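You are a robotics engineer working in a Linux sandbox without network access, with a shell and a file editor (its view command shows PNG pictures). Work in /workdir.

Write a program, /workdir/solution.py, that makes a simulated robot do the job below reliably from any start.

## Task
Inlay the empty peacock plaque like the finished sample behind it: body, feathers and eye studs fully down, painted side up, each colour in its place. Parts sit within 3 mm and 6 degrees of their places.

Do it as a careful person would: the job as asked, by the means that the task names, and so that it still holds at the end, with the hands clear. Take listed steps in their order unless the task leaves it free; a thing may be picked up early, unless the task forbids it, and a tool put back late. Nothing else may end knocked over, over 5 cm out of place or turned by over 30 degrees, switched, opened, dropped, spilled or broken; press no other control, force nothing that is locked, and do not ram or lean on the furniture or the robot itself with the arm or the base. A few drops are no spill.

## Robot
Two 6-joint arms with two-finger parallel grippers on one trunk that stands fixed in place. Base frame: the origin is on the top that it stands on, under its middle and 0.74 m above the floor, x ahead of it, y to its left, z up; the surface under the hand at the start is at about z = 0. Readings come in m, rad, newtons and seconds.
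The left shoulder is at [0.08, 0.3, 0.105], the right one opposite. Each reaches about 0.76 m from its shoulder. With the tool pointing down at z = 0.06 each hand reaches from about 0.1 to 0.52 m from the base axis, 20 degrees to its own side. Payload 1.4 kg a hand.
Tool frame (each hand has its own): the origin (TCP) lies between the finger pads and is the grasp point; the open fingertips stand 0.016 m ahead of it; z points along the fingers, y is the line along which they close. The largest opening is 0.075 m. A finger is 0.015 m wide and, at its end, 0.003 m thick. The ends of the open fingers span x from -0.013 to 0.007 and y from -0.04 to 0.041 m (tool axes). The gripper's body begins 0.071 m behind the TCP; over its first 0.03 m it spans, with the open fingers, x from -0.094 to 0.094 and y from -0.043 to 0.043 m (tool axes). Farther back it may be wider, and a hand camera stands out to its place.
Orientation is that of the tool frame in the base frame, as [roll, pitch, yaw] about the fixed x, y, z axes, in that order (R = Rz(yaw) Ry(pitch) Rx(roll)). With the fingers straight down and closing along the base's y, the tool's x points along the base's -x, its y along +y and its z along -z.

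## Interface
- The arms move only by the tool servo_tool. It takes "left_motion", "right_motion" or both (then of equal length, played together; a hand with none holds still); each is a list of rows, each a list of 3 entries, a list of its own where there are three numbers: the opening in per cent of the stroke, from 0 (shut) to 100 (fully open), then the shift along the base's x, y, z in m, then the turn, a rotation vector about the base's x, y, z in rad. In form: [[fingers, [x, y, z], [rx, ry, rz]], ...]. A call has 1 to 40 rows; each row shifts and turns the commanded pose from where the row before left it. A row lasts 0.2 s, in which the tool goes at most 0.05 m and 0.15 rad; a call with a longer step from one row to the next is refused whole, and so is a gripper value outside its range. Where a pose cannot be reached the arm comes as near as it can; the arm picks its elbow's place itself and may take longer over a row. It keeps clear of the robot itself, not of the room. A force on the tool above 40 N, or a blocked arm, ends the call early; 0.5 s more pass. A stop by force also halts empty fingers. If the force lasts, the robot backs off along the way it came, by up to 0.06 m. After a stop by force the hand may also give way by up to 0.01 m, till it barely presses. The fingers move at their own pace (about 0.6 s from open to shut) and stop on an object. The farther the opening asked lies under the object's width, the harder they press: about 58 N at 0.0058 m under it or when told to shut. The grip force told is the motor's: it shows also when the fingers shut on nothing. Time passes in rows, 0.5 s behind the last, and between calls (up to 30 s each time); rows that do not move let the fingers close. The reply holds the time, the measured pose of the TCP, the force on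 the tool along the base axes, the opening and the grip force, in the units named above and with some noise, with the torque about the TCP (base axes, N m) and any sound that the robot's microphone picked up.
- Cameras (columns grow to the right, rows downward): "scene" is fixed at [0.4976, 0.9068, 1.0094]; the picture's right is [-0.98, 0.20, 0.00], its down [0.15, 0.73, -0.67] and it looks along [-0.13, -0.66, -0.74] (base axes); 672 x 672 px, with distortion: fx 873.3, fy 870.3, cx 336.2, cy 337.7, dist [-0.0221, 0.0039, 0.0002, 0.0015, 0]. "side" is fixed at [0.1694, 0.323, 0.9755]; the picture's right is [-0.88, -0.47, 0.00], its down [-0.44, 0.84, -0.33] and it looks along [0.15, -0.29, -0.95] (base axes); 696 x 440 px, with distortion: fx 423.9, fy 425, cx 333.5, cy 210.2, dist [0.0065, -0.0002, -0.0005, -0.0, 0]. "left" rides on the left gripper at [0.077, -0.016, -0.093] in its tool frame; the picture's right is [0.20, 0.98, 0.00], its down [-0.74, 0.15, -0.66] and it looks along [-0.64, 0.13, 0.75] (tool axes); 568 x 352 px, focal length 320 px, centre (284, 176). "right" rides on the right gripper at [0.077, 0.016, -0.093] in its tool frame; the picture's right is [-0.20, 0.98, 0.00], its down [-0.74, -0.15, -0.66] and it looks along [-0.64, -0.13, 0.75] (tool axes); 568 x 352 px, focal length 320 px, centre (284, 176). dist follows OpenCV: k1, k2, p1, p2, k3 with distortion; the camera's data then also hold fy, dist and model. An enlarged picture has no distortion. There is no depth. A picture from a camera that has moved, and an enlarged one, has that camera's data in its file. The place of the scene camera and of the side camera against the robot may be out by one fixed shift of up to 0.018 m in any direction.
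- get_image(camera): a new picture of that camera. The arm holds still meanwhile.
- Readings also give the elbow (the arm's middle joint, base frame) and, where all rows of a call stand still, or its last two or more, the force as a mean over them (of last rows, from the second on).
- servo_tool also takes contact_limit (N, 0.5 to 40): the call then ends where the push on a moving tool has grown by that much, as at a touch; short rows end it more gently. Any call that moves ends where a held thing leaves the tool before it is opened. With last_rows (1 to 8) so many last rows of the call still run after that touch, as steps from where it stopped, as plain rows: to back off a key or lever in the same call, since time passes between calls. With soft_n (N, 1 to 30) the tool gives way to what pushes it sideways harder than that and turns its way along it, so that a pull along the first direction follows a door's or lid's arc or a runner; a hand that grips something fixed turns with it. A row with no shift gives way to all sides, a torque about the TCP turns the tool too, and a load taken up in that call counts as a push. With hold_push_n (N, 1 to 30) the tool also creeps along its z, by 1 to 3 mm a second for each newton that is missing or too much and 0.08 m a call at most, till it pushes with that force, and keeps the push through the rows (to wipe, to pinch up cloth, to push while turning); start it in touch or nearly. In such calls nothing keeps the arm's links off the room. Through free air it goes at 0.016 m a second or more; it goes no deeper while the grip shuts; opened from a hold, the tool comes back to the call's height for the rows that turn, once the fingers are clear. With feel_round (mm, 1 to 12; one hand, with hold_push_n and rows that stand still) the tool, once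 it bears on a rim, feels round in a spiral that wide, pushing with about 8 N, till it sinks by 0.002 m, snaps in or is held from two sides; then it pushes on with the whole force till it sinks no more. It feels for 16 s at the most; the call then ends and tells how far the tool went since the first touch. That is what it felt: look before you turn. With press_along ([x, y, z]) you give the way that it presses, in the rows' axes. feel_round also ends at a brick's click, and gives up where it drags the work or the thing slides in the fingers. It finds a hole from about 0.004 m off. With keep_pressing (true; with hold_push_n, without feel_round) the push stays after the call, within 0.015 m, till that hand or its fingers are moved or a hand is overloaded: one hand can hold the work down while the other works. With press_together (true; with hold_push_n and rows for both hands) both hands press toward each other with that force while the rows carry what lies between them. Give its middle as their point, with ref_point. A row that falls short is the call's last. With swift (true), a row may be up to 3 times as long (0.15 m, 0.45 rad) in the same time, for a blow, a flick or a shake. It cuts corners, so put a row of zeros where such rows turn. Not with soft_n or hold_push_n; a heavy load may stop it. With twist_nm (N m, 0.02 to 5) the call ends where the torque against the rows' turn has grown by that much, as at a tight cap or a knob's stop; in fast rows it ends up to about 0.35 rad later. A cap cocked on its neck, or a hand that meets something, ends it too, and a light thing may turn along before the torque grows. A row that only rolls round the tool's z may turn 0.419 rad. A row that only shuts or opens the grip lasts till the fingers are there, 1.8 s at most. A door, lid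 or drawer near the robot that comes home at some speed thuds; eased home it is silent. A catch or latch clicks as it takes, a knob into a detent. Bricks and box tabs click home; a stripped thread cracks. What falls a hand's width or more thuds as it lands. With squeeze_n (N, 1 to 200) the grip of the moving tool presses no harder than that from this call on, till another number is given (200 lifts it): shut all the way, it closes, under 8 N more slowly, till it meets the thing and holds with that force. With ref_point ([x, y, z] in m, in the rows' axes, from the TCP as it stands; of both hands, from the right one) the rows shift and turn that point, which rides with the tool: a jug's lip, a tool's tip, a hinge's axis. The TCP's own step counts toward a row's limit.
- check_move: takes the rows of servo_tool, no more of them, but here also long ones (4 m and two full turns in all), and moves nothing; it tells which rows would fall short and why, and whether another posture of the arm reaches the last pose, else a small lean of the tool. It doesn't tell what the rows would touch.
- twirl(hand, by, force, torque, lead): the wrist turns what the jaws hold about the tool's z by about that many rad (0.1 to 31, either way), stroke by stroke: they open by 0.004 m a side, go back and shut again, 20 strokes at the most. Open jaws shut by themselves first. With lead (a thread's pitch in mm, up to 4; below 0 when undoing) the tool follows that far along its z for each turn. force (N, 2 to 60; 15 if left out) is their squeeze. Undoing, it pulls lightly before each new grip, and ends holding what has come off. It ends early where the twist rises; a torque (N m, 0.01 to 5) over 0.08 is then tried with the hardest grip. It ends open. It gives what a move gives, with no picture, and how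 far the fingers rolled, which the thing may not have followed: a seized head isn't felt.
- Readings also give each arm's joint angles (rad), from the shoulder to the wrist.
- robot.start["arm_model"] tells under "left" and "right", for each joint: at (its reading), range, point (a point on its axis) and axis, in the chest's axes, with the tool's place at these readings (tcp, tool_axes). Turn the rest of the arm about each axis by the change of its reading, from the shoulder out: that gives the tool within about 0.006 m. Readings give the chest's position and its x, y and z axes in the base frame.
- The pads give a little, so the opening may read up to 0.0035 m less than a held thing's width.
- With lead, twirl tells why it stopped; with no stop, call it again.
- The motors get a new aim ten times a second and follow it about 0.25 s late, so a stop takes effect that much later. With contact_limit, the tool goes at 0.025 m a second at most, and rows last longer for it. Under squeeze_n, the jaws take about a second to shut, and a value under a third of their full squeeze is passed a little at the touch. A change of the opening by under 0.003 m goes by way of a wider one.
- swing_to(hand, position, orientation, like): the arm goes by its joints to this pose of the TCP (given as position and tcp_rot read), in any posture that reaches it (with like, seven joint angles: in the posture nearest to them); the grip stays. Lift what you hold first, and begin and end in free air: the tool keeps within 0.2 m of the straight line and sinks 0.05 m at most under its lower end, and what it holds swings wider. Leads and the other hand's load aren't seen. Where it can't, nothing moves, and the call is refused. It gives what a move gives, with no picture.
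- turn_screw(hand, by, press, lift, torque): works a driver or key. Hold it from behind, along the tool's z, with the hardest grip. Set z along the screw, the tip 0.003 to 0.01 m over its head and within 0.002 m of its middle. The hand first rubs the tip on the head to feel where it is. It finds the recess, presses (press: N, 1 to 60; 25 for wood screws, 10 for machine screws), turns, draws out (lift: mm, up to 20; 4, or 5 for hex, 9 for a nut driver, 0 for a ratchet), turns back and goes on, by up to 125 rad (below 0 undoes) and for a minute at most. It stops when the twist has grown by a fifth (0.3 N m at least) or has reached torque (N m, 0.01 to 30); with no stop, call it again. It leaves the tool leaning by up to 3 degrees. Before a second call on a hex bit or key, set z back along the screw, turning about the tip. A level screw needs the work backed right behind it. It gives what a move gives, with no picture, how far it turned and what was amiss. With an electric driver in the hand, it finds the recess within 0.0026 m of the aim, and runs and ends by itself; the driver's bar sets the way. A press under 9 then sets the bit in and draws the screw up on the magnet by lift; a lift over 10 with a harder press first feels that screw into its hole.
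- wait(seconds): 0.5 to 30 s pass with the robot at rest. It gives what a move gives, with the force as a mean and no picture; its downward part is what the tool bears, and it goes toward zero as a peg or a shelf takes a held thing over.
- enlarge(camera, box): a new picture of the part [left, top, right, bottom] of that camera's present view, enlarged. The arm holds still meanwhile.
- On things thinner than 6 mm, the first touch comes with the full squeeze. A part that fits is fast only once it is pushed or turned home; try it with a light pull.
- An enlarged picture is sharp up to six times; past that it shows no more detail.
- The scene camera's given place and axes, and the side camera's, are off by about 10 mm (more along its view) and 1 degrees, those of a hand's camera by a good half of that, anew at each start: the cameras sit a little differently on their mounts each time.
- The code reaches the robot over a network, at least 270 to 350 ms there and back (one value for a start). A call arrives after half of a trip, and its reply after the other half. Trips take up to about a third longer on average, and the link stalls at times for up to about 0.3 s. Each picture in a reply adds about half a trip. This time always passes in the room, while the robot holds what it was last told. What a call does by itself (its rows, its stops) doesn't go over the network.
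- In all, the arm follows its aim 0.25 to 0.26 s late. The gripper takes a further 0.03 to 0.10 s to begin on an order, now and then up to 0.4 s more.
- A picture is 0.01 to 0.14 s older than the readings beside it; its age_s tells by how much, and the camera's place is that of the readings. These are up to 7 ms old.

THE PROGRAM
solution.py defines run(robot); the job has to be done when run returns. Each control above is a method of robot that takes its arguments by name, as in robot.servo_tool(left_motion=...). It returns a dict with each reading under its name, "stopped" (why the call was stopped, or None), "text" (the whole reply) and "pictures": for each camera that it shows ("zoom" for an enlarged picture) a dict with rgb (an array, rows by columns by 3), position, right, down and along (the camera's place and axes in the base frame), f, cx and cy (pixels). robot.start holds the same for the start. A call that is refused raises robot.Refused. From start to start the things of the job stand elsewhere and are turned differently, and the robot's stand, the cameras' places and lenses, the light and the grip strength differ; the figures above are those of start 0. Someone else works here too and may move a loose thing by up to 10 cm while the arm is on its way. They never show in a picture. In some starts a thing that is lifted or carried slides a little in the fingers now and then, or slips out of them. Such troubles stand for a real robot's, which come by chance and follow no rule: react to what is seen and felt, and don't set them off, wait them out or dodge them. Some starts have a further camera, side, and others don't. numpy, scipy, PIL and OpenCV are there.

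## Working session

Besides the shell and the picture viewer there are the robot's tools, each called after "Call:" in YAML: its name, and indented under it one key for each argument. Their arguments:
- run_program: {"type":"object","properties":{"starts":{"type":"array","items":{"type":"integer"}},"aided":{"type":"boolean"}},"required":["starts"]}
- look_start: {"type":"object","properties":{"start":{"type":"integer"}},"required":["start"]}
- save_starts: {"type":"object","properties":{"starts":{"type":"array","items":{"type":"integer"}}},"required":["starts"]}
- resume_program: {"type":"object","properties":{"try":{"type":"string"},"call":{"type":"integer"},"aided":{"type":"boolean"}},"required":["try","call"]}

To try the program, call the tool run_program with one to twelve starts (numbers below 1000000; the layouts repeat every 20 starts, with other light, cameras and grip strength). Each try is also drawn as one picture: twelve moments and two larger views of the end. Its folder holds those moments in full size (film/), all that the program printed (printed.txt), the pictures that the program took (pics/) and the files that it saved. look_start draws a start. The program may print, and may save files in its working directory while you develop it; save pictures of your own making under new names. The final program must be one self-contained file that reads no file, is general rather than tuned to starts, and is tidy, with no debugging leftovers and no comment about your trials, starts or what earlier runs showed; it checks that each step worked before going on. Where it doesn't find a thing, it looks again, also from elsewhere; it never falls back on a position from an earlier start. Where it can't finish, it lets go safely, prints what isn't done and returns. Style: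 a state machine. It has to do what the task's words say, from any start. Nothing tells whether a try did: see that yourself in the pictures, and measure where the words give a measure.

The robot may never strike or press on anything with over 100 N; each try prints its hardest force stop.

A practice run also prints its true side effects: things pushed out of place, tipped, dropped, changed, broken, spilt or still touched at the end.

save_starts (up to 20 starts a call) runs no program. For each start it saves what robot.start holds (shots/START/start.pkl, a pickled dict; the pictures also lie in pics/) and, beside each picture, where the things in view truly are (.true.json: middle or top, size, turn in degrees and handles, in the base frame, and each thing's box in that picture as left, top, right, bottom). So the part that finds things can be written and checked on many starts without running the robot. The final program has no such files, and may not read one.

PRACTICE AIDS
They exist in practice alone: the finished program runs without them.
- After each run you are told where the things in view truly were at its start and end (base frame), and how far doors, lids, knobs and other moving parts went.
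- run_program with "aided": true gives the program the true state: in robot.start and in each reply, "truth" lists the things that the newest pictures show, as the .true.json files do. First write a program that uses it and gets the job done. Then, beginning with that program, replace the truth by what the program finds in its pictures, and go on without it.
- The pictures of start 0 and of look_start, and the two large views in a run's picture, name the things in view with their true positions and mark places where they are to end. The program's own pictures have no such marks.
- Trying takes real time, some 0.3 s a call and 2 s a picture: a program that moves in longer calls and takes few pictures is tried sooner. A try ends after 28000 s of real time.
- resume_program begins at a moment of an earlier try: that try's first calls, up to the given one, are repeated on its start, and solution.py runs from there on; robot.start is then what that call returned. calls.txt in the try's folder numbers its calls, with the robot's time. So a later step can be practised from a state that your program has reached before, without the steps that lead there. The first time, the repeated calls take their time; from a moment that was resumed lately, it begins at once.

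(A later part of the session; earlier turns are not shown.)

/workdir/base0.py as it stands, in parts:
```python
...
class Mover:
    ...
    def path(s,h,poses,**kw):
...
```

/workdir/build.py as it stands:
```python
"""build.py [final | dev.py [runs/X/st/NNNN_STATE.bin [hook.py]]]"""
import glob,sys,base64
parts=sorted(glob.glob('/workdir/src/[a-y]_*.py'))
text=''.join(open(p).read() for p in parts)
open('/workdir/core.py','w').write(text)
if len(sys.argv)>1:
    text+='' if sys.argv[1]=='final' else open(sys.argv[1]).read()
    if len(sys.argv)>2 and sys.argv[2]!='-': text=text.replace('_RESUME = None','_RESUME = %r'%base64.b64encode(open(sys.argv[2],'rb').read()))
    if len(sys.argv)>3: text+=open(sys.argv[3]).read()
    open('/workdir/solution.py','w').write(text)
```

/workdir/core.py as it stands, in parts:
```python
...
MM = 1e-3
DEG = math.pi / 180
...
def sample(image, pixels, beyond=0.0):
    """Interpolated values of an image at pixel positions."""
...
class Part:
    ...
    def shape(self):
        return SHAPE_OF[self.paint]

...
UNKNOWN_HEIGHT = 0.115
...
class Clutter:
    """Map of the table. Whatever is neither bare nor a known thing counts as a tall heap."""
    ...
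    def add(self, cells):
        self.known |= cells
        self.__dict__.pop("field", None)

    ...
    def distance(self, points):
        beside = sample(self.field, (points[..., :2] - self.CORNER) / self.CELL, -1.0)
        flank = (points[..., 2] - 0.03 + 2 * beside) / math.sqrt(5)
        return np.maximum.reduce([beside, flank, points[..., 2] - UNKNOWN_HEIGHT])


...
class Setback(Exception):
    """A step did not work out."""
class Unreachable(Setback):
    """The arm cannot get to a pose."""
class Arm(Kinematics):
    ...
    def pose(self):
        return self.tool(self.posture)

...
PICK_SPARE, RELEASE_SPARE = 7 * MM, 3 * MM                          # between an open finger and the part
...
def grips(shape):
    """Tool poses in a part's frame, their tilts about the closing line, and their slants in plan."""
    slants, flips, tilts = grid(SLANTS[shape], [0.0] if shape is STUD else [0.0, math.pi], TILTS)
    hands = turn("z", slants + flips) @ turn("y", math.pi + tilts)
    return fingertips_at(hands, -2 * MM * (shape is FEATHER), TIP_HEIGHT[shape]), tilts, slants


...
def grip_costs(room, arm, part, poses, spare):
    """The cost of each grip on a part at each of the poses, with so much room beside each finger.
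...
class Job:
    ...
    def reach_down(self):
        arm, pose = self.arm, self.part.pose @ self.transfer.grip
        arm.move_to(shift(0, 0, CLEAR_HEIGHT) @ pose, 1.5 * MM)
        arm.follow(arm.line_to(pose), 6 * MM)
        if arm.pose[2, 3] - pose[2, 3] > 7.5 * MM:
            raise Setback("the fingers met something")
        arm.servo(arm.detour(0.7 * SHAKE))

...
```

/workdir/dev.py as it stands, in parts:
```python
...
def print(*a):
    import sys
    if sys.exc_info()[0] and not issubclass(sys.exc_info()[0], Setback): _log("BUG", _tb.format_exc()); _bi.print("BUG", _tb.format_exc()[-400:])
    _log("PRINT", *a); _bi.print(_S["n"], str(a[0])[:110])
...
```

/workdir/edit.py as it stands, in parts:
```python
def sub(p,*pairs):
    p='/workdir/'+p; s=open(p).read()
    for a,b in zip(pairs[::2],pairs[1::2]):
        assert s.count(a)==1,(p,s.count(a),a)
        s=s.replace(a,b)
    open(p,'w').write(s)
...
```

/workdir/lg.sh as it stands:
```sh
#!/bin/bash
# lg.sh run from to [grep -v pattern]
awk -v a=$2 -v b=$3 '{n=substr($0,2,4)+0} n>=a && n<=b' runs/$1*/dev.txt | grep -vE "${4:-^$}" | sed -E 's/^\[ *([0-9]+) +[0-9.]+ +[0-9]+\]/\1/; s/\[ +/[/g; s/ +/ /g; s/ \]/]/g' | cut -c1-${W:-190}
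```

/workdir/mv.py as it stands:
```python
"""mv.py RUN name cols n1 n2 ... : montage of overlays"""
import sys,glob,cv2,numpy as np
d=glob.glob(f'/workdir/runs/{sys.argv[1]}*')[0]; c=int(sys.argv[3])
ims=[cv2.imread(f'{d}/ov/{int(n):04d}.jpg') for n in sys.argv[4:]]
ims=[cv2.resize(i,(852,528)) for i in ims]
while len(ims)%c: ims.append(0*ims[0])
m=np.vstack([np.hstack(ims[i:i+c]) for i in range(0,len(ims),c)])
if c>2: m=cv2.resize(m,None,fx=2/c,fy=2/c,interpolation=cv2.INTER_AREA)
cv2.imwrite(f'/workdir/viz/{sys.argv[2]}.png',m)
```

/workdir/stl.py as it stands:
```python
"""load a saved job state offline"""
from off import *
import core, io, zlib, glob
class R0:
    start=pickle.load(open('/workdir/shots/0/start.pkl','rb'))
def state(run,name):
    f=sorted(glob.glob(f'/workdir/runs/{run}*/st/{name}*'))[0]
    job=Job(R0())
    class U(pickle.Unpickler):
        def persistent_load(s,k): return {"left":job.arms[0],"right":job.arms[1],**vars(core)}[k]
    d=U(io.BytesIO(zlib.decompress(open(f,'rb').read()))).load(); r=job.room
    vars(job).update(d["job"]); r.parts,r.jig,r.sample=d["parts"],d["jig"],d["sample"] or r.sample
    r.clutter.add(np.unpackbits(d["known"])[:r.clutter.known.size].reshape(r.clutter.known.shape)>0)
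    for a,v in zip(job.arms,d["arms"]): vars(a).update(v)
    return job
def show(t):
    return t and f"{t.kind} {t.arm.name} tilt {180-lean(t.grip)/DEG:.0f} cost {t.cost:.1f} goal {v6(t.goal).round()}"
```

Call:
resume_program:
  try: "020_start162"
  call: 228

```text
start 162: the program ran to its end; ended at 566 s after 23 calls; force stops 0; side effects: none; picture: runs/023_start162/film.png
truly, at the start (base frame, m): peacock body middle [0.549, -0.223, 0.01], turned -89.0 degrees; tail feather middle [0.542, 0.315, 0.01], turned 24.0 degrees; eye stud middle [0.464, -0.253, 0.016], turned -72.0 degrees; tail feather middle [0.378, -0.227, 0.01], turned 82.0 degrees; eye stud middle [0.265, -0.311, 0.016], turned -62.0 degrees; tail feather middle [0.145, 0.284, 0.01], turned 1.0 degrees; eye stud middle [0.361, -0.286, 0.016], turned -107.0 degrees; tail feather middle [0.137, -0.139, 0.01], turned -31.0 degrees; eye stud middle [0.471, -0.373, 0.016], turned -91.0 degrees; tail feather middle [0.441, 0.301, 0.01], turned -174.0 degrees; eye stud middle [0.208, -0.335, 0.016], turned -59.0 degrees; tail feather middle [0.284, 0.274, 0.01], turned -9.0 degrees; eye stud middle [0.429, -0.303, 0.016], turned 132.0 degrees; lotus petal middle [0.293, 0.449, 0.053], turned -90.0 degrees; lotus petal middle [0.413, 0.483, 0.053], turned -90.0 degrees; petal rack middle [0.347, 0.525, 0.014], turned -90.0 degrees
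truly, at the end (base frame, m): peacock body middle [0.31, 0.03, 0.03], turned -90.0 degrees; tail feather middle [0.334, 0.13, 0.03], turned -9.0 degrees; eye stud middle [0.464, -0.253, 0.016], turned -72.0 degrees; tail feather middle [0.334, -0.068, 0.03], turned -170.0 degrees; eye stud middle [0.265, -0.311, 0.016], turned -62.0 degrees; tail feather middle [0.194, 0.285, 0.01], turned -16.0 degrees; eye stud middle [0.361, -0.286, 0.016], turned -107.0 degrees; tail feather middle [0.412, 0.003, 0.03], turned -106.0 degrees; eye stud middle [0.471, -0.373, 0.016], turned -91.0 degrees; tail feather middle [0.383, -0.043, 0.03], turned -138.0 degrees; eye stud middle [0.208, -0.335, 0.016], turned -59.0 degrees; tail feather middle [0.384, 0.105, 0.03], turned -42.0 degrees; eye stud middle [0.429, -0.303, 0.016], turned 132.0 degrees; lotus petal middle [0.293, 0.449, 0.053], turned -90.0 degrees; lotus petal middle [0.293, 0.525, 0.053], turned -90.0 degrees; lotus petal middle [0.413, 0.483, 0.053], turned -90.0 degrees
calls 251 sim 563.6 real 44
```

```bash
cd /workdir && W=230 ./lg.sh 023_start162 231 252 "det "; python3 build.py dev.py
```

```text
231 servo l 10 g0 [-89.2 -117.1 -238.4] [-30.5 52.1 12.7] -> [164.4 307.8 80.4] F [2.4 0. 0.9] gap 10.0 
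232 servo l 3 g0 [0. 0. 0.] [0. 0. 0.] -> [163.4 307.7 80.] F [0. -0.9 0.1] gap 0.0 {'squeeze_n': 30.0} 
233 look l x1.0 q [16. -14. 41. -12. 1. 32.]
233 fit sight_loose teal [129.9 300.9 -1.3 1.2 0.7 91.7] moved [-0. 0.1 -0. 0.5 -0.1 0.1] s0.97 n173
234 check every row is in reach
234 STATE DRAG 
235 servo l 10 g0 [-22.2 -9.3 -33.8] [-0.3 1.1 -1.3] -> [140. 297.9 44.6] F [-1.1 0.5 -0.1] gap 0.0 
236 servo l 5 g0 [1.5 0.6 -18.4] [-0.1 -0.4 0.1] -> [141.4 298.7 29.1] F [0.5 -0.4 2.9] gap 0.0 
237 servo l 7 g0 [0. 0. 0.] [-0. -0. -0.] -> [140.9 298.2 29.] F [-0.2 0.1 2.7] gap 0.0 
238 servo l 3 g9 [0. 0. 0.] [0. 0. 0.] -> [139.9 298.8 30.5] F [-0.9 -0.3 3.9] gap 5.4 {'squeeze_n': 30.0} 
239 servo l 10 g9 [65.9 0.9 0.9] [-0.2 -0. -0.] -> [198.9 297.8 31.5] F [-2. -0.3 1.2] gap 5.9 
239 STATE UNHOOK 
240 servo l 4 g9 [-9.9 -2.2 6.4] [-0.9 1.8 -0.1] -> [196.5 297.5 34.2] F [-0.5 0.2 -1.7] gap 5.9 
241 servo l 3 g0 [0. 0. 0.] [0. 0. 0.] -> [196.6 297.3 34.2] F [1.3 -0.6 -0.7] gap 0.0 {'squeeze_n': 30.0} 
242 servo l 12 g0 [8.9 1.8 16.1] [0.4 -0.5 -0.1] -> [206.1 299.1 49.8] F [0.6 0.4 -0.1] gap 0.0 
243 servo l 3 g32 [0. 0. 0.] [0. 0. 0.] -> [206.2 298.9 49.9] F [-0.5 0.8 -1.1] gap 24.0 {'squeeze_n': 30.0} 
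244 servo l 6 g0 [-0.9 -0.2 55.1] [0. -0. 0.] -> [204.8 299.1 103.6] F [-0.1 -0.8 -0.6] gap 0.0 
244 STATE SEARCH 
245 check every row is in reach
246 servo l 11 g100 [15.4 -83.1 82.1] [-12.4 -37.3 54.1] -> [221.2 218.9 188.6] F [1.1 -1.4 2.3] gap 75.1 
247 look l x1.0 q [-3. -48. 37. -15. -10. 107.]
247 STATE CHOOSE missing {} known 13
247 STATE APPROACH feather 3 teal at [187.9 303. -1.4 0.3 0.4 75.] seat left tilt 8 cost 1.4 goal [426.8 71. 20. 0. 0. 17.8]
248 check every row is in reach
249 servo l 7 g75 [-15.9 69.9 -105.5] [26.6 20.3 -23.8] -> [204.5 284.2 85.5] F [-0.5 -1. 0.2] gap 55.9 
250 look l x1.0 q [2. -31. 45. -19. 7. 71.]
250 fit sight_loose teal [186.3 304.3 -1.4 0.9 0.5 75.1] moved [0.1 0.1 -0.2 0.4 -0.1 -0.] s0.90 n176
251 check every row is in reach
251 STATE GRIP 
251 END
```

Call:
run_program:
  starts: [182,140,144,147]

```text
start 182: the program ran to its end; ended at 1101 s after 462 calls; force stops 0; side effects: none; picture: runs/024_start182/film.png
truly, at the start (base frame, m): peacock body middle [0.549, -0.223, 0.01], turned -89.0 degrees; tail feather middle [0.542, 0.315, 0.01], turned 24.0 degrees; eye stud middle [0.464, -0.253, 0.016], turned -72.0 degrees; tail feather middle [0.378, -0.227, 0.01], turned 82.0 degrees; eye stud middle [0.265, -0.311, 0.016], turned -62.0 degrees; tail feather middle [0.145, 0.284, 0.01], turned 1.0 degrees; eye stud middle [0.361, -0.286, 0.016], turned -107.0 degrees; tail feather middle [0.137, -0.139, 0.01], turned -31.0 degrees; eye stud middle [0.471, -0.373, 0.016], turned -91.0 degrees; tail feather middle [0.441, 0.301, 0.01], turned -174.0 degrees; eye stud middle [0.208, -0.335, 0.016], turned -59.0 degrees; tail feather middle [0.284, 0.274, 0.01], turned -9.0 degrees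; eye stud middle [0.429, -0.303, 0.016], turned 132.0 degrees; lotus petal middle [0.293, 0.449, 0.053], turned -90.0 degrees; lotus petal middle [0.413, 0.483, 0.053], turned -90.0 degrees; petal rack middle [0.347, 0.525, 0.014], turned -90.0 degrees
truly, at the end (base frame, m): peacock body middle [0.311, 0.031, 0.03], turned -90.0 degrees; tail feather middle [0.334, 0.13, 0.03], turned -9.0 degrees; eye stud middle [0.394, -0.052, 0.036], turned 3.0 degrees; tail feather middle [0.335, -0.068, 0.03], turned -170.0 degrees; eye stud middle [0.425, 0.0, 0.036], turned -132.0 degrees; tail feather middle [0.413, 0.059, 0.03], turned -74.0 degrees; eye stud middle [0.425, 0.063, 0.036], turned -121.0 degrees; tail feather middle [0.413, 0.003, 0.03], turned -106.0 degrees; eye stud middle [0.392, 0.115, 0.036], turned 109.0 degrees; tail feather middle [0.385, -0.043, 0.03], turned -137.0 degrees; eye stud middle [0.337, 0.142, 0.036], turned 89.0 degrees; tail feather middle [0.384, 0.106, 0.03], turned -42.0 degrees; eye stud middle [0.338, -0.08, 0.036], turned 174.0 degrees; lotus petal middle [0.293, 0.449, 0.053], turned -90.0 degrees; lotus petal middle [0.293, 0.525, 0.053], turned -90.0 degrees; lotus petal middle [0.413, 0.483, 0.053], turned -90.0 degrees
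calls 462 sim 1100.6 real 1387

start 140: the program ran to its end; ended at 1154 s after 478 calls; force stops 0; side effects: none; picture: runs/024_start140/film.png
truly, at the start (base frame, m): peacock body middle [0.51, -0.184, 0.01], turned -79.0 degrees; tail feather middle [0.497, 0.356, 0.01], turned -11.0 degrees; eye stud middle [0.613, -0.164, 0.016], turned -127.0 degrees; tail feather middle [0.392, -0.159, 0.01], turned -10.0 degrees; eye stud middle [0.337, -0.28, 0.016], turned -71.0 degrees; tail feather middle [0.159, 0.248, 0.01], turned -153.0 degrees; eye stud middle [0.31, -0.166, 0.016], turned -117.0 degrees; tail feather middle [0.213, -0.195, 0.01], turned 154.0 degrees; eye stud middle [0.59, -0.249, 0.016], turned -97.0 degrees; tail feather middle [0.408, 0.341, 0.01], turned 17.0 degrees; eye stud middle [0.25, -0.289, 0.016], turned -54.0 degrees; tail feather middle [0.312, 0.387, 0.01], turned 25.0 degrees; eye stud middle [0.423, -0.345, 0.016], turned -126.0 degrees; lotus petal middle [0.293, 0.499, 0.053], turned -90.0 degrees; empty peacock plaque middle [0.364, 0.08, 0.02], turned -90.0 degrees; plaque jig middle [0.364, 0.08, 0.009], turned -90.0 degrees
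truly, at the end (base frame, m): peacock body middle [0.31, 0.079, 0.03], turned -90.0 degrees; tail feather middle [0.334, 0.179, 0.03], turned -10.0 degrees; eye stud middle [0.336, 0.191, 0.036], turned -29.0 degrees; tail feather middle [0.383, 0.153, 0.03], turned -42.0 degrees; eye stud middle [0.425, 0.05, 0.036], turned -147.0 degrees; tail feather middle [0.384, 0.005, 0.03], turned -138.0 degrees; eye stud middle [0.336, -0.031, 0.036], turned -109.0 degrees; tail feather middle [0.413, 0.052, 0.03], turned -105.0 degrees; eye stud middle [0.391, 0.163, 0.036], turned 12.0 degrees; tail feather middle [0.413, 0.108, 0.03], turned -74.0 degrees; eye stud middle [0.393, -0.004, 0.036], turned 94.0 degrees; tail feather middle [0.334, -0.019, 0.03], turned -170.0 degrees; eye stud middle [0.425, 0.11, 0.036], turned 27.0 degrees; lotus petal middle [0.293, 0.499, 0.053], turned -90.0 degrees; lotus petal middle [0.293, 0.575, 0.053], turned -90.0 degrees; lotus petal middle [0.413, 0.533, 0.053], turned -90.0 degrees
calls 478 sim 1153.6 real 1415

start 144: the program ran to its end; ended at 1138 s after 483 calls; force stops 0; side effects: none; picture: runs/024_start144/film.png
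truly, at the start (base frame, m): peacock body middle [0.425, -0.066, 0.01], turned 37.0 degrees; tail feather middle [0.47, 0.491, 0.01], turned -1.0 degrees; eye stud middle [0.575, -0.034, 0.016], turned -62.0 degrees; tail feather middle [0.338, -0.106, 0.01], turned -179.0 degrees; eye stud middle [0.319, -0.203, 0.016], turned -135.0 degrees; tail feather middle [0.147, 0.457, 0.01], turned 78.0 degrees; eye stud middle [0.505, -0.111, 0.016], turned -81.0 degrees; tail feather middle [0.183, -0.074, 0.01], turned -160.0 degrees; eye stud middle [0.351, -0.257, 0.016], turned -102.0 degrees; tail feather middle [0.395, 0.435, 0.01], turned -1.0 degrees; eye stud middle [0.263, -0.152, 0.016], turned -84.0 degrees; tail feather middle [0.276, 0.415, 0.01], turned -37.0 degrees; eye stud middle [0.451, -0.164, 0.016], turned 46.0 degrees; empty peacock plaque middle [0.364, 0.18, 0.02], turned -90.0 degrees; plaque jig middle [0.364, 0.18, 0.009], turned -90.0 degrees; finished sample middle [0.637, 0.232, 0.121], turned -91.0 degrees
truly, at the end (base frame, m): peacock body middle [0.31, 0.18, 0.03], turned -90.0 degrees; tail feather middle [0.413, 0.152, 0.03], turned -106.0 degrees; eye stud middle [0.337, 0.291, 0.036], turned 36.0 degrees; tail feather middle [0.334, 0.08, 0.03], turned -171.0 degrees; eye stud middle [0.425, 0.148, 0.036], turned -32.0 degrees; tail feather middle [0.384, 0.105, 0.03], turned -138.0 degrees; eye stud middle [0.425, 0.211, 0.036], turned -92.0 degrees; tail feather middle [0.335, 0.278, 0.03], turned -10.0 degrees; eye stud middle [0.393, 0.263, 0.036], turned 10.0 degrees; tail feather middle [0.413, 0.207, 0.03], turned -75.0 degrees; eye stud middle [0.392, 0.095, 0.036], turned 145.0 degrees; tail feather middle [0.385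, 0.254, 0.03], turned -43.0 degrees; eye stud middle [0.336, 0.069, 0.036], turned -92.0 degrees; lotus petal middle [0.293, 0.599, 0.053], turned -90.0 degrees; lotus petal middle [0.293, 0.675, 0.053], turned -90.0 degrees; lotus petal middle [0.413, 0.633, 0.053], turned -90.0 degrees
435 the yellow part is not where it was
calls 483 sim 1138.2 real 1438

start 147: the program ran to its end; ended at 1091 s after 455 calls; force stops 0; side effects: none; picture: runs/024_start147/film.png
truly, at the start (base frame, m): peacock body middle [0.561, -0.167, 0.01], turned -143.0 degrees; tail feather middle [0.481, 0.304, 0.01], turned 25.0 degrees; eye stud middle [0.47, -0.293, 0.016], turned -65.0 degrees; tail feather middle [0.399, -0.214, 0.01], turned 169.0 degrees; eye stud middle [0.371, -0.352, 0.016], turned 78.0 degrees; tail feather middle [0.228, 0.308, 0.01], turned 11.0 degrees; eye stud middle [0.313, -0.225, 0.016], turned -128.0 degrees; tail feather middle [0.163, -0.117, 0.01], turned 174.0 degrees; eye stud middle [0.485, -0.343, 0.016], turned -120.0 degrees; tail feather middle [0.402, 0.274, 0.01], turned 0.0 degrees; eye stud middle [0.15, -0.303, 0.016], turned -55.0 degrees; tail feather middle [0.338, 0.342, 0.01], turned -6.0 degrees; eye stud middle [0.548, -0.258, 0.016], turned -170.0 degrees; lotus petal middle [0.293, 0.449, 0.053], turned -90.0 degrees; lotus petal middle [0.413, 0.483, 0.053], turned -90.0 degrees; petal rack middle [0.347, 0.525, 0.014], turned -90.0 degrees
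truly, at the end (base frame, m): peacock body middle [0.311, 0.03, 0.03], turned -90.0 degrees; tail feather middle [0.334, 0.13, 0.03], turned -11.0 degrees; eye stud middle [0.336, 0.142, 0.036], turned -1.0 degrees; tail feather middle [0.334, -0.069, 0.03], turned -170.0 degrees; eye stud middle [0.425, -0.001, 0.036], turned -118.0 degrees; tail feather middle [0.414, 0.058, 0.03], turned -74.0 degrees; eye stud middle [0.336, -0.081, 0.036], turned -101.0 degrees; tail feather middle [0.413, 0.002, 0.03], turned -106.0 degrees; eye stud middle [0.393, 0.115, 0.036], turned 140.0 degrees; tail feather middle [0.384, -0.044, 0.03], turned -138.0 degrees; eye stud middle [0.392, -0.053, 0.036], turned -57.0 degrees; tail feather middle [0.385, 0.105, 0.03], turned -42.0 degrees; eye stud middle [0.426, 0.062, 0.036], turned -110.0 degrees; lotus petal middle [0.293, 0.45, 0.053], turned -90.0 degrees; lotus petal middle [0.293, 0.525, 0.053], turned -90.0 degrees; lotus petal middle [0.413, 0.483, 0.053], turned -90.0 degrees
190 grip: the fingers met something
199 grip: the fingers met something
213 grip: the fingers met something
calls 455 sim 1090.4 real 1382
```

```bash
cd /workdir && W=200 ./lg.sh 024_start147 182 232 "det "
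```

```text
182 servo l 6 g64 [-0.2 0.2 55.] [-0. -0. 0.] -> [335.8 143.9 99.9] F [-0.1 -0.5 -0.1] gap 48.1 
182 STATE CHECK 
183 look l x1.0 q [-35. 14. 4. -18. -2. -63.]
183 fit sight_seat cream [312.6 28.6 27.7 0.2 0.6 -0.8] moved [-1.1 2.2 -0.3 0.2 0.6 -0.2] s0.97 n683
183 seated feather [1. 0.1 0.3 0.3 -0.7 0.3] True s0.93 n178
183 STATE CHOOSE missing {} known 13
183 STATE APPROACH feather 2 purple at [339.7 352.8 -1.3 0.4 -0.1 82.9] seat left tilt 0 cost 0.2 goal [390.3 109.8 20. 0. 0. 47.4]
184 servo l 25 g75 [4.8 210.1 -18.] [2.4 0.9 183.2] -> [341.2 353.4 84.3] F [0.7 -0.2 -0.3] gap 55.9 
185 look l x1.0 q [18. 7. 16. -23. 0. 66.]
185 fit sight_loose purple [339. 354.4 -4.4 1.1 0.6 83.3] moved [0.4 0.2 -0.7 0.4 -0.2 -0.2] s0.84 n144
185 STATE GRIP 
186 servo l 10 g75 [-0.9 2.6 -40.6] [-0.3 0.5 0.8] -> [340.5 357.6 45.6] F [-0.8 -0.8 0.7] gap 55.9 
187 servo l 8 g75 [-0.1 -1.3 -1.5] [-0.7 0.4 -0.1] -> [342. 358.6 44.8] F [-1. 0.1 3.7] gap 55.9 
188 servo l 8 g75 [-1. -1.6 -0.7] [-0.4 0.1 -0.3] -> [341.2 357.4 45.7] F [-1.4 -1.3 2.3] gap 55.9 
189 servo l 8 g75 [-0.5 -0.8 -1.2] [-0.4 0.2 -0.] -> [340.8 356.3 45.8] F [-2.8 -1.6 2.9] gap 55.9 
190 servo l 5 g75 [-0.4 -0.3 -22.1] [-0.2 0.3 0.2] -> [343.6 361.8 40.1] F [1.4 -1.8 15.5] gap 55.9 
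190 PRINT grip: the fingers met something
190 STATE RECOVER 
191 servo l 6 g75 [0. 0. 0.] [0. 0. 0.] -> [343.7 362.3 40.] F [2. -0.2 14.8] gap 55.9 
192 servo l 6 g75 [-0.3 -0.1 55.] [0. -0. -0.] -> [336.6 351.1 69.9] F [3. 1.2 -0.5] gap 55.9 
193 servo l 3 g75 [5.5 8.9 20.1] [3.2 -1.8 -0.2] -> [342.8 359.2 92.1] F [2. 0.6 0.] gap 55.9 
193 STATE SEARCH 
194 servo l 11 g100 [-25.2 19.4 123.6] [-31. -27.7 56.6] -> [317.2 383.3 216.3] F [1.4 2.4 0.9] gap 75.1 
195 look l x1.0 q [46. -21. 25. -21. -33. 104.]
195 STATE CHOOSE missing {} known 13
195 STATE APPROACH feather 2 purple at [338.8 352.4 -3.1 -0. -0.1 83.] seat left tilt 0 cost 0.4 goal [390.3 109.8 20. 0. 0. 47.4]
196 servo l 10 g75 [22.1 -29.3 -136.3] [28.9 26.1 -56.8] -> [337.5 351.7 80.3] F [1.6 1.9 0.1] gap 56.4 
197 look l x1.0 q [19. 6. 18. -25. -1. 67.]
197 fit sight_loose purple [339.1 353.2 -5. 1.4 0.6 82.6] moved [0.7 0.4 -1.2 0.8 -0.3 -0.3] s0.84 n147
197 STATE GRIP 
198 servo l 9 g75 [3. 3.1 -37.2] [1.1 1. -1.6] -> [341.9 355.1 44.6] F [0.2 -1.5 1.9] gap 56.4 
199 servo l 5 g75 [-1.3 -0.3 -21.5] [-0.9 0.3 0.5] -> [344.4 362.5 39.2] F [4.2 -1.3 13.9] gap 56.4 
199 PRINT grip: the fingers met something
199 STATE RECOVER 
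200 servo l 6 g75 [0. 0. 0.] [0. 0. 0.] -> [344.4 364. 38.6] F [2.9 -1.6 14.4] gap 56.4 
201 servo l 6 g75 [-0.3 -0.1 55.] [0. -0. 0.] -> [338. 353.2 71.4] F [-0.4 -0.3 -0.7] gap 56.4 
202 servo l 3 g75 [4.9 8.6 17.8] [2.9 -1.2 -0.2] -> [344.7 360.8 90.2] F [-0.2 -0.1 -0.6] gap 56.4 
202 STATE SEARCH 
203 check every row is in reach
204 servo l 20 g100 [-89. -11.9 31.6] [40.1 36.7 -128.] -> [256.4 349.7 124.7] F [1.5 -0.7 0.3] gap 75.1 
205 look l x1.0 q [-23. -11. 37. -22. 40. -27.]
205 STATE CHOOSE missing {} known 13
205 STATE APPROACH feather 2 purple at [340.5 351.7 -1. 0.5 0.2 82.5] seat left tilt 0 cost 0.1 goal [390.3 109.8 20. 0. 0. 47.4]
206 check every row is in reach
207 servo l 20 g75 [85.4 3.5 -42.5] [-41.3 -33.5 128.4] -> [339.4 352.2 83.9] F [-1.1 -0.2 -0.3] gap 56.2 
208 look l x1.0 q [18. 7. 16. -23. 0. 65.]
208 fit sight_loose purple [339.1 354.5 -4.7 1.2 0.6 83.] moved [0.7 0.3 -1. 0.7 -0.2 -0.3] s0.83 n143
208 STATE GRIP 
209 servo l 10 g75 [1.1 3.9 -40.5] [-0.1 0.2 1.6] -> [344.5 358.7 46.4] F [0.5 0.3 2.9] gap 56.2 
210 servo l 8 g75 [-3.2 -2.1 -2.4] [-0.4 0.6 -0.1] -> [343.3 359.2 46.] F [-1.3 -1.1 2.8] gap 56.2 
211 servo l 8 g75 [-1.7 -1.9 -1.6] [-0.4 0.3 0.] -> [344.1 359.8 45.2] F [-0.3 -1.3 5.9] gap 56.2 
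212 servo l 8 g75 [-2.2 -2.2 -1.1] [-0.7 0.6 0.] -> [343.5 358.8 45.1] F [1.6 -0.2 6.1] gap 56.2 
213 servo l 5 g75 [-2.9 -2.7 -21.7] [-0.8 0.6 0.1] -> [346. 363.7 40.] F [2.5 -1.1 17.6] gap 56.2 
213 PRINT grip: the fingers met something
213 STATE RECOVER 
214 servo l 6 g75 [0. 0. 0.] [0. 0. 0.] -> [346.1 364.3 39.6] F [2.5 -1.5 18.6] gap 56.2 
215 servo l 6 g75 [-0.3 -0.1 55.] [0. -0. -0.] -> [331.6 350.4 67.3] F [-0.3 0. -0.3] gap 56.2 
216 servo l 4 g75 [11.4 11. 21.9] [4.4 -3.3 -0.6] -> [344.1 359.1 90.] F [-1.7 0.8 -1.4] gap 56.2 
216 STATE SEARCH 
217 servo l 5 g100 [-25.3 -66.3 97.8] [2.4 -26.2 2.9] -> [320.8 295.6 191.1] F [-0.4 0.2 2.] gap 75.1 
218 look l x1.0 q [8. -24. 24. -26. 1. 81.]
218 STATE CHOOSE missing {} known 13
218 STATE APPROACH feather 2 purple at [340.2 352.4 -2.4 0. 0.4 82.9] seat left tilt 8 cost 0.4 goal [390.3 109.8 20. 0. 0. 47.4]
219 servo l 5 g75 [19.5 51.1 -110.2] [3.1 25.9 -1.9] -> [338.7 343.6 80.6] F [-2.2 -1. -1.3] gap 56.2 
220 look l x1.0 q [13. 3. 20. -26. 7. 72.]
220 fit sight_loose purple [339.4 354.3 -2.7 0.5 0.2 83.4] moved [0.1 0. -0.2 0.1 -0.1 -0.] s0.95 n190
220 STATE GRIP 
221 servo l 9 g75 [1.7 12.3 -34.5] [0.4 0.2 0.6] -> [340.1 356. 44.4] F [1.1 0. -0.2] gap 56.2 
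222 servo l 5 g75 [0.4 -0.1 -18.4] [-0.1 -0.1 0.2] -> [341.7 356. 29.8] F [0.7 0.3 1.2] gap 56.2 
223 servo l 7 g75 [0. 0. 0.] [-0. -0. -0.] -> [339.7 357.1 28.8] F [-0.1 -0.4 0.3] gap 56.2 
224 look l x1.0 q [15. 7. 28. -38. 8. 71.]
224 fit sight_loose purple [340.1 353.2 -2.5 0.6 -0.1 83.2] moved [-1. -0.8 0.2 -0.2 -0.3 -0.2] s0.91 n192
225 servo l 8 g75 [1.4 -2.4 -2.6] [-0.3 -0.1 -0.3] -> [340.3 356.1 27.9] F [-0.2 -0.1 1.6] gap 56.2 
226 servo l 8 g75 [0.6 -1. -1.2] [-0.2 -0.1 -0.2] -> [341. 355.2 27.5] F [0.7 -0.2 3.2] gap 56.2 
227 servo l 3 g0 [0. 0. 0.] [0. 0. 0.] -> [342.3 354.6 26.6] F [-0.5 -0.7 1.9] gap 40.0 {'squeeze_n': 30.0} 
228 servo l 4 g0 [-0.1 -0. 20.] [0. 0. 0.] -> [340.3 354.1 41.] F [-0.1 -0.7 -0.2] gap 40.0 
228 STATE CARRY 
229 servo l 3 g0 [-0.2 -0. 34.4] [0. -0. -0.] -> [341.9 354.5 74.2] F [-0.6 -0.2 -1.] gap 40.0 
230 servo l 12 g0 [50.9 -242.4 1.4] [-0.5 -0.7 -36.] -> [392.1 111.9 78.4] F [-2.3 2.7 -0.9] gap 40.0 
231 servo l 9 g0 [0.8 0.1 -11.8] [0.9 0.3 0.2] -> [393.4 111.6 66.7] F [-1.7 1. -0.4] gap 40.0 
231 STATE ALIGN 
232 look l x1.0 q [-26. 26. -4. -23. 8. 76.]
232 fit sight_held purple [389.6 107.6 37.7 -0.1 0.6 45.9] moved [-2.7 0.1 0.7 -0.3 0.8 -1.4] s0.89 n169
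232 fit sight_seat cream [312.6 27.8 26.5 0.3 0.1 -1.1] moved [-1.1 1.3 -1.5 0.3 0.1 -0.4] s0.99 n253
```

```bash
cd /workdir && python3 mv.py 024_start147 e1_c 2 185 195 205 218 && python3 -c "
import cv2,numpy as np
a=cv2.imread('viz/e1_c.png'); m=cv2.imread('runs/024_start147/ov/map.png'); print(m.shape)
m=cv2.resize(m,(int(m.shape[1]*a.shape[0]/m.shape[0]),a.shape[0]))
cv2.imwrite('viz/e1_d.png',cv2.resize(np.hstack([a,m]),None,fx=.75,fy=.75,interpolation=cv2.INTER_AREA))"
```

```text
(960, 660, 3)
```

View /workdir/viz/e1_d.png

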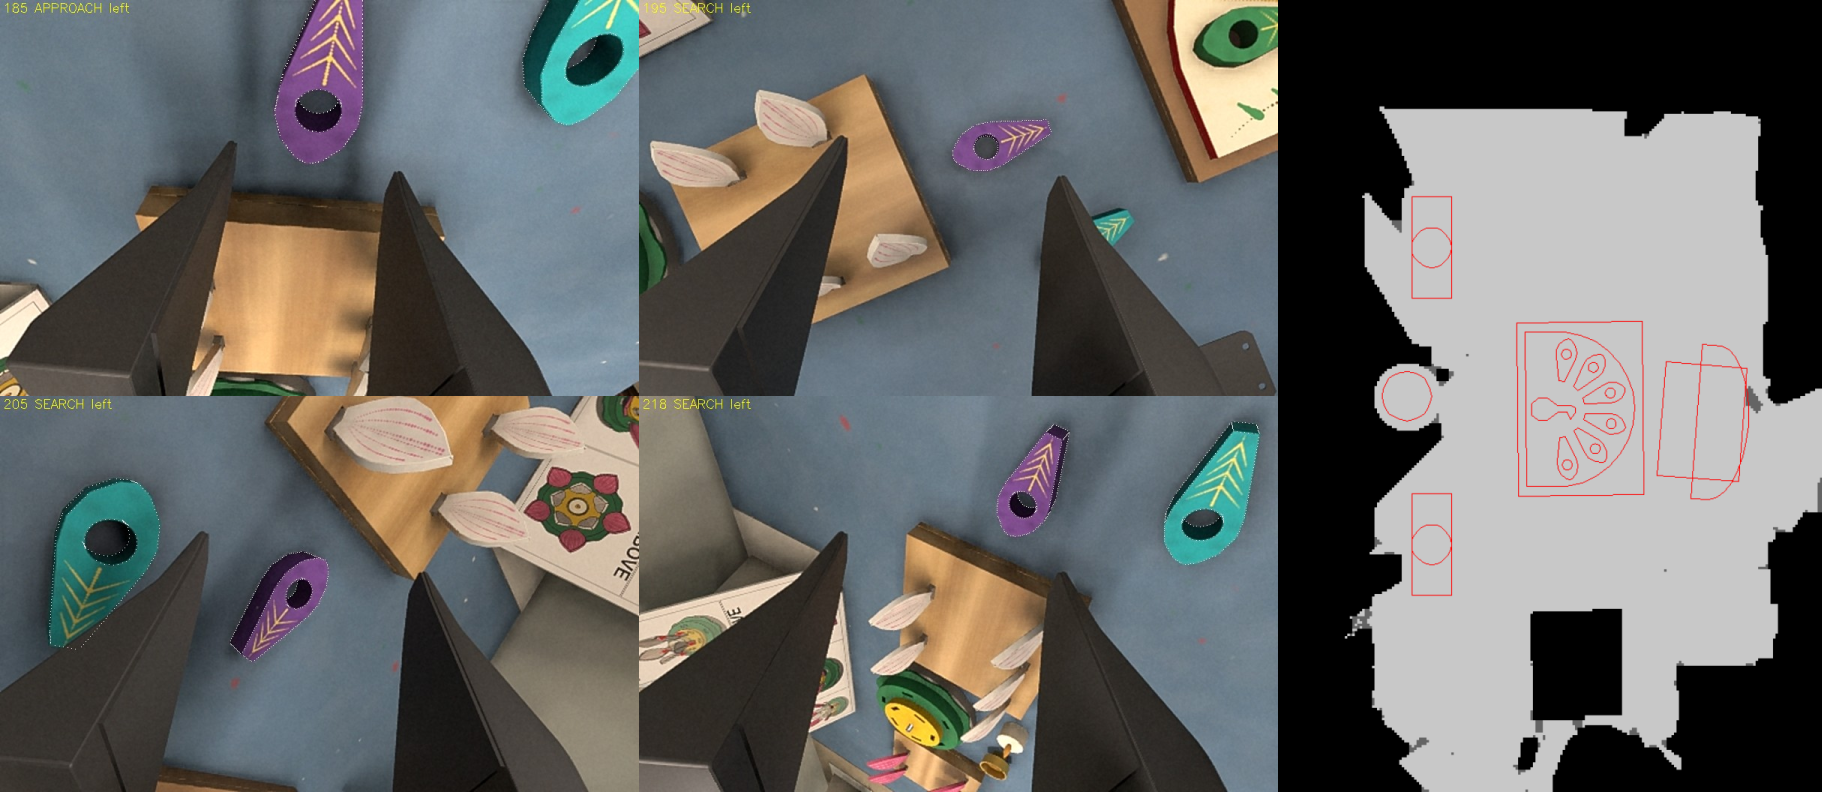

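```bash
cd /workdir && cp core.py core_old.py && python3 - <<'E'
from edit import *
sub('src/e_room.py','''(points[..., 2] - 0.03 + 2 * beside) / math.sqrt(5)''','''(points[..., 2] - 0.035 + 5 * beside) / math.hypot(1, 5)''')
sub('src/h_job.py','''        if arm.pose[2, 3] - pose[2, 3] > 7.5 * MM:
            raise Setback("the fingers met something")''','''        if arm.pose[2, 3] - pose[2, 3] > 7.5 * MM:
            raise Unreachable("the hand met something")''')
E
python3 build.py
cat > t43.py <<'E'
from stl import *
import glob,os,time
def old(self, points):
    beside = sample(self.field, (points[..., :2] - self.CORNER) / self.CELL, -1.0)
    flank = (points[..., 2] - 0.03 + 2 * beside) / math.sqrt(5)
    return np.maximum.reduce([beside, flank, points[..., 2] - UNKNOWN_HEIGHT])
new=core.Clutter.distance
seen=set()
for d in sorted(glob.glob('runs/0[12]*'))[::-1]:
    n=int(d.split('start')[1])
    st=sorted(glob.glob(d+'/st/*CHOOSE.bin'))
    if n%20 in seen or not st or int(os.path.basename(st[0])[:4])>90: continue
    try: job=state(os.path.basename(d),os.path.basename(st[0]))
    except Exception as e: print(d,'ERR',e); continue
    seen.add(n%20); out=[]
    for p in job.room.parts:
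        r=[]
        for f in (old,new):
            core.Clutter.distance=f
            r.append(min((grip_costs(job.room,a,p,p.pose[None],PICK_SPARE)[0][0]+(grips(p.shape)[1]/(30*DEG))**2).min() for a in job.arms))
        if not abs(r[0]-r[1])<0.05: out.append(f"{p.paint} {p.pose[:2,3].round(2)} {r[0]:.1f}->{r[1]:.1f}")
    print(n%20,d,out,flush=True)
E
python3 t43.py
```

```text
2 runs/024_start182 ['teal [0.13 0.3 ] inf->inf']
7 runs/024_start147 ['purple [0.34 0.35] 0.1->0.2']
4 runs/024_start144 ['green [0.45 0.52] 0.1->0.2']
0 runs/024_start140 []
17 runs/020_start157 ['green [0.59 0.29] inf->inf']
11 runs/020_start151 []
10 runs/020_start150 ['teal [0.14 0.14] 1.2->1.5']
14 runs/018_start154 ['teal [0.23 0.28] 0.6->0.8']
5 runs/018_start145 ['green [ 0.15 -0.01] 0.0->1.7']
19 runs/014_start139 ['pink [ 0.43 -0.07] 0.1->0.2', 'blue [ 0.54 -0.01] 1.3->2.7', 'green [0.58 0.46] inf->inf']
8 runs/014_start128 []
9 runs/013_start129 ['green [ 0.11 -0.05] 0.1->0.5']
6 runs/013_start126 []
3 runs/013_start123 ['purple [0.35 0.38] 0.0->0.1', 'green [ 0.17 -0.08] 0.2->0.4']
1 runs/013_start121 ['teal [0.15 0.46] 0.9->1.2']/workdir/t43.py:21: RuntimeWarning: invalid value encountered in scalar subtract
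  if not abs(r[0]-r[1])<0.05: out.append(f"{p.paint} {p.pose[:2,3].round(2)} {r[0]:.1f}->{r[1]:.1f}")
```

```bash
cd /workdir && python3 build.py dev.py
```

```text
(no output)
```

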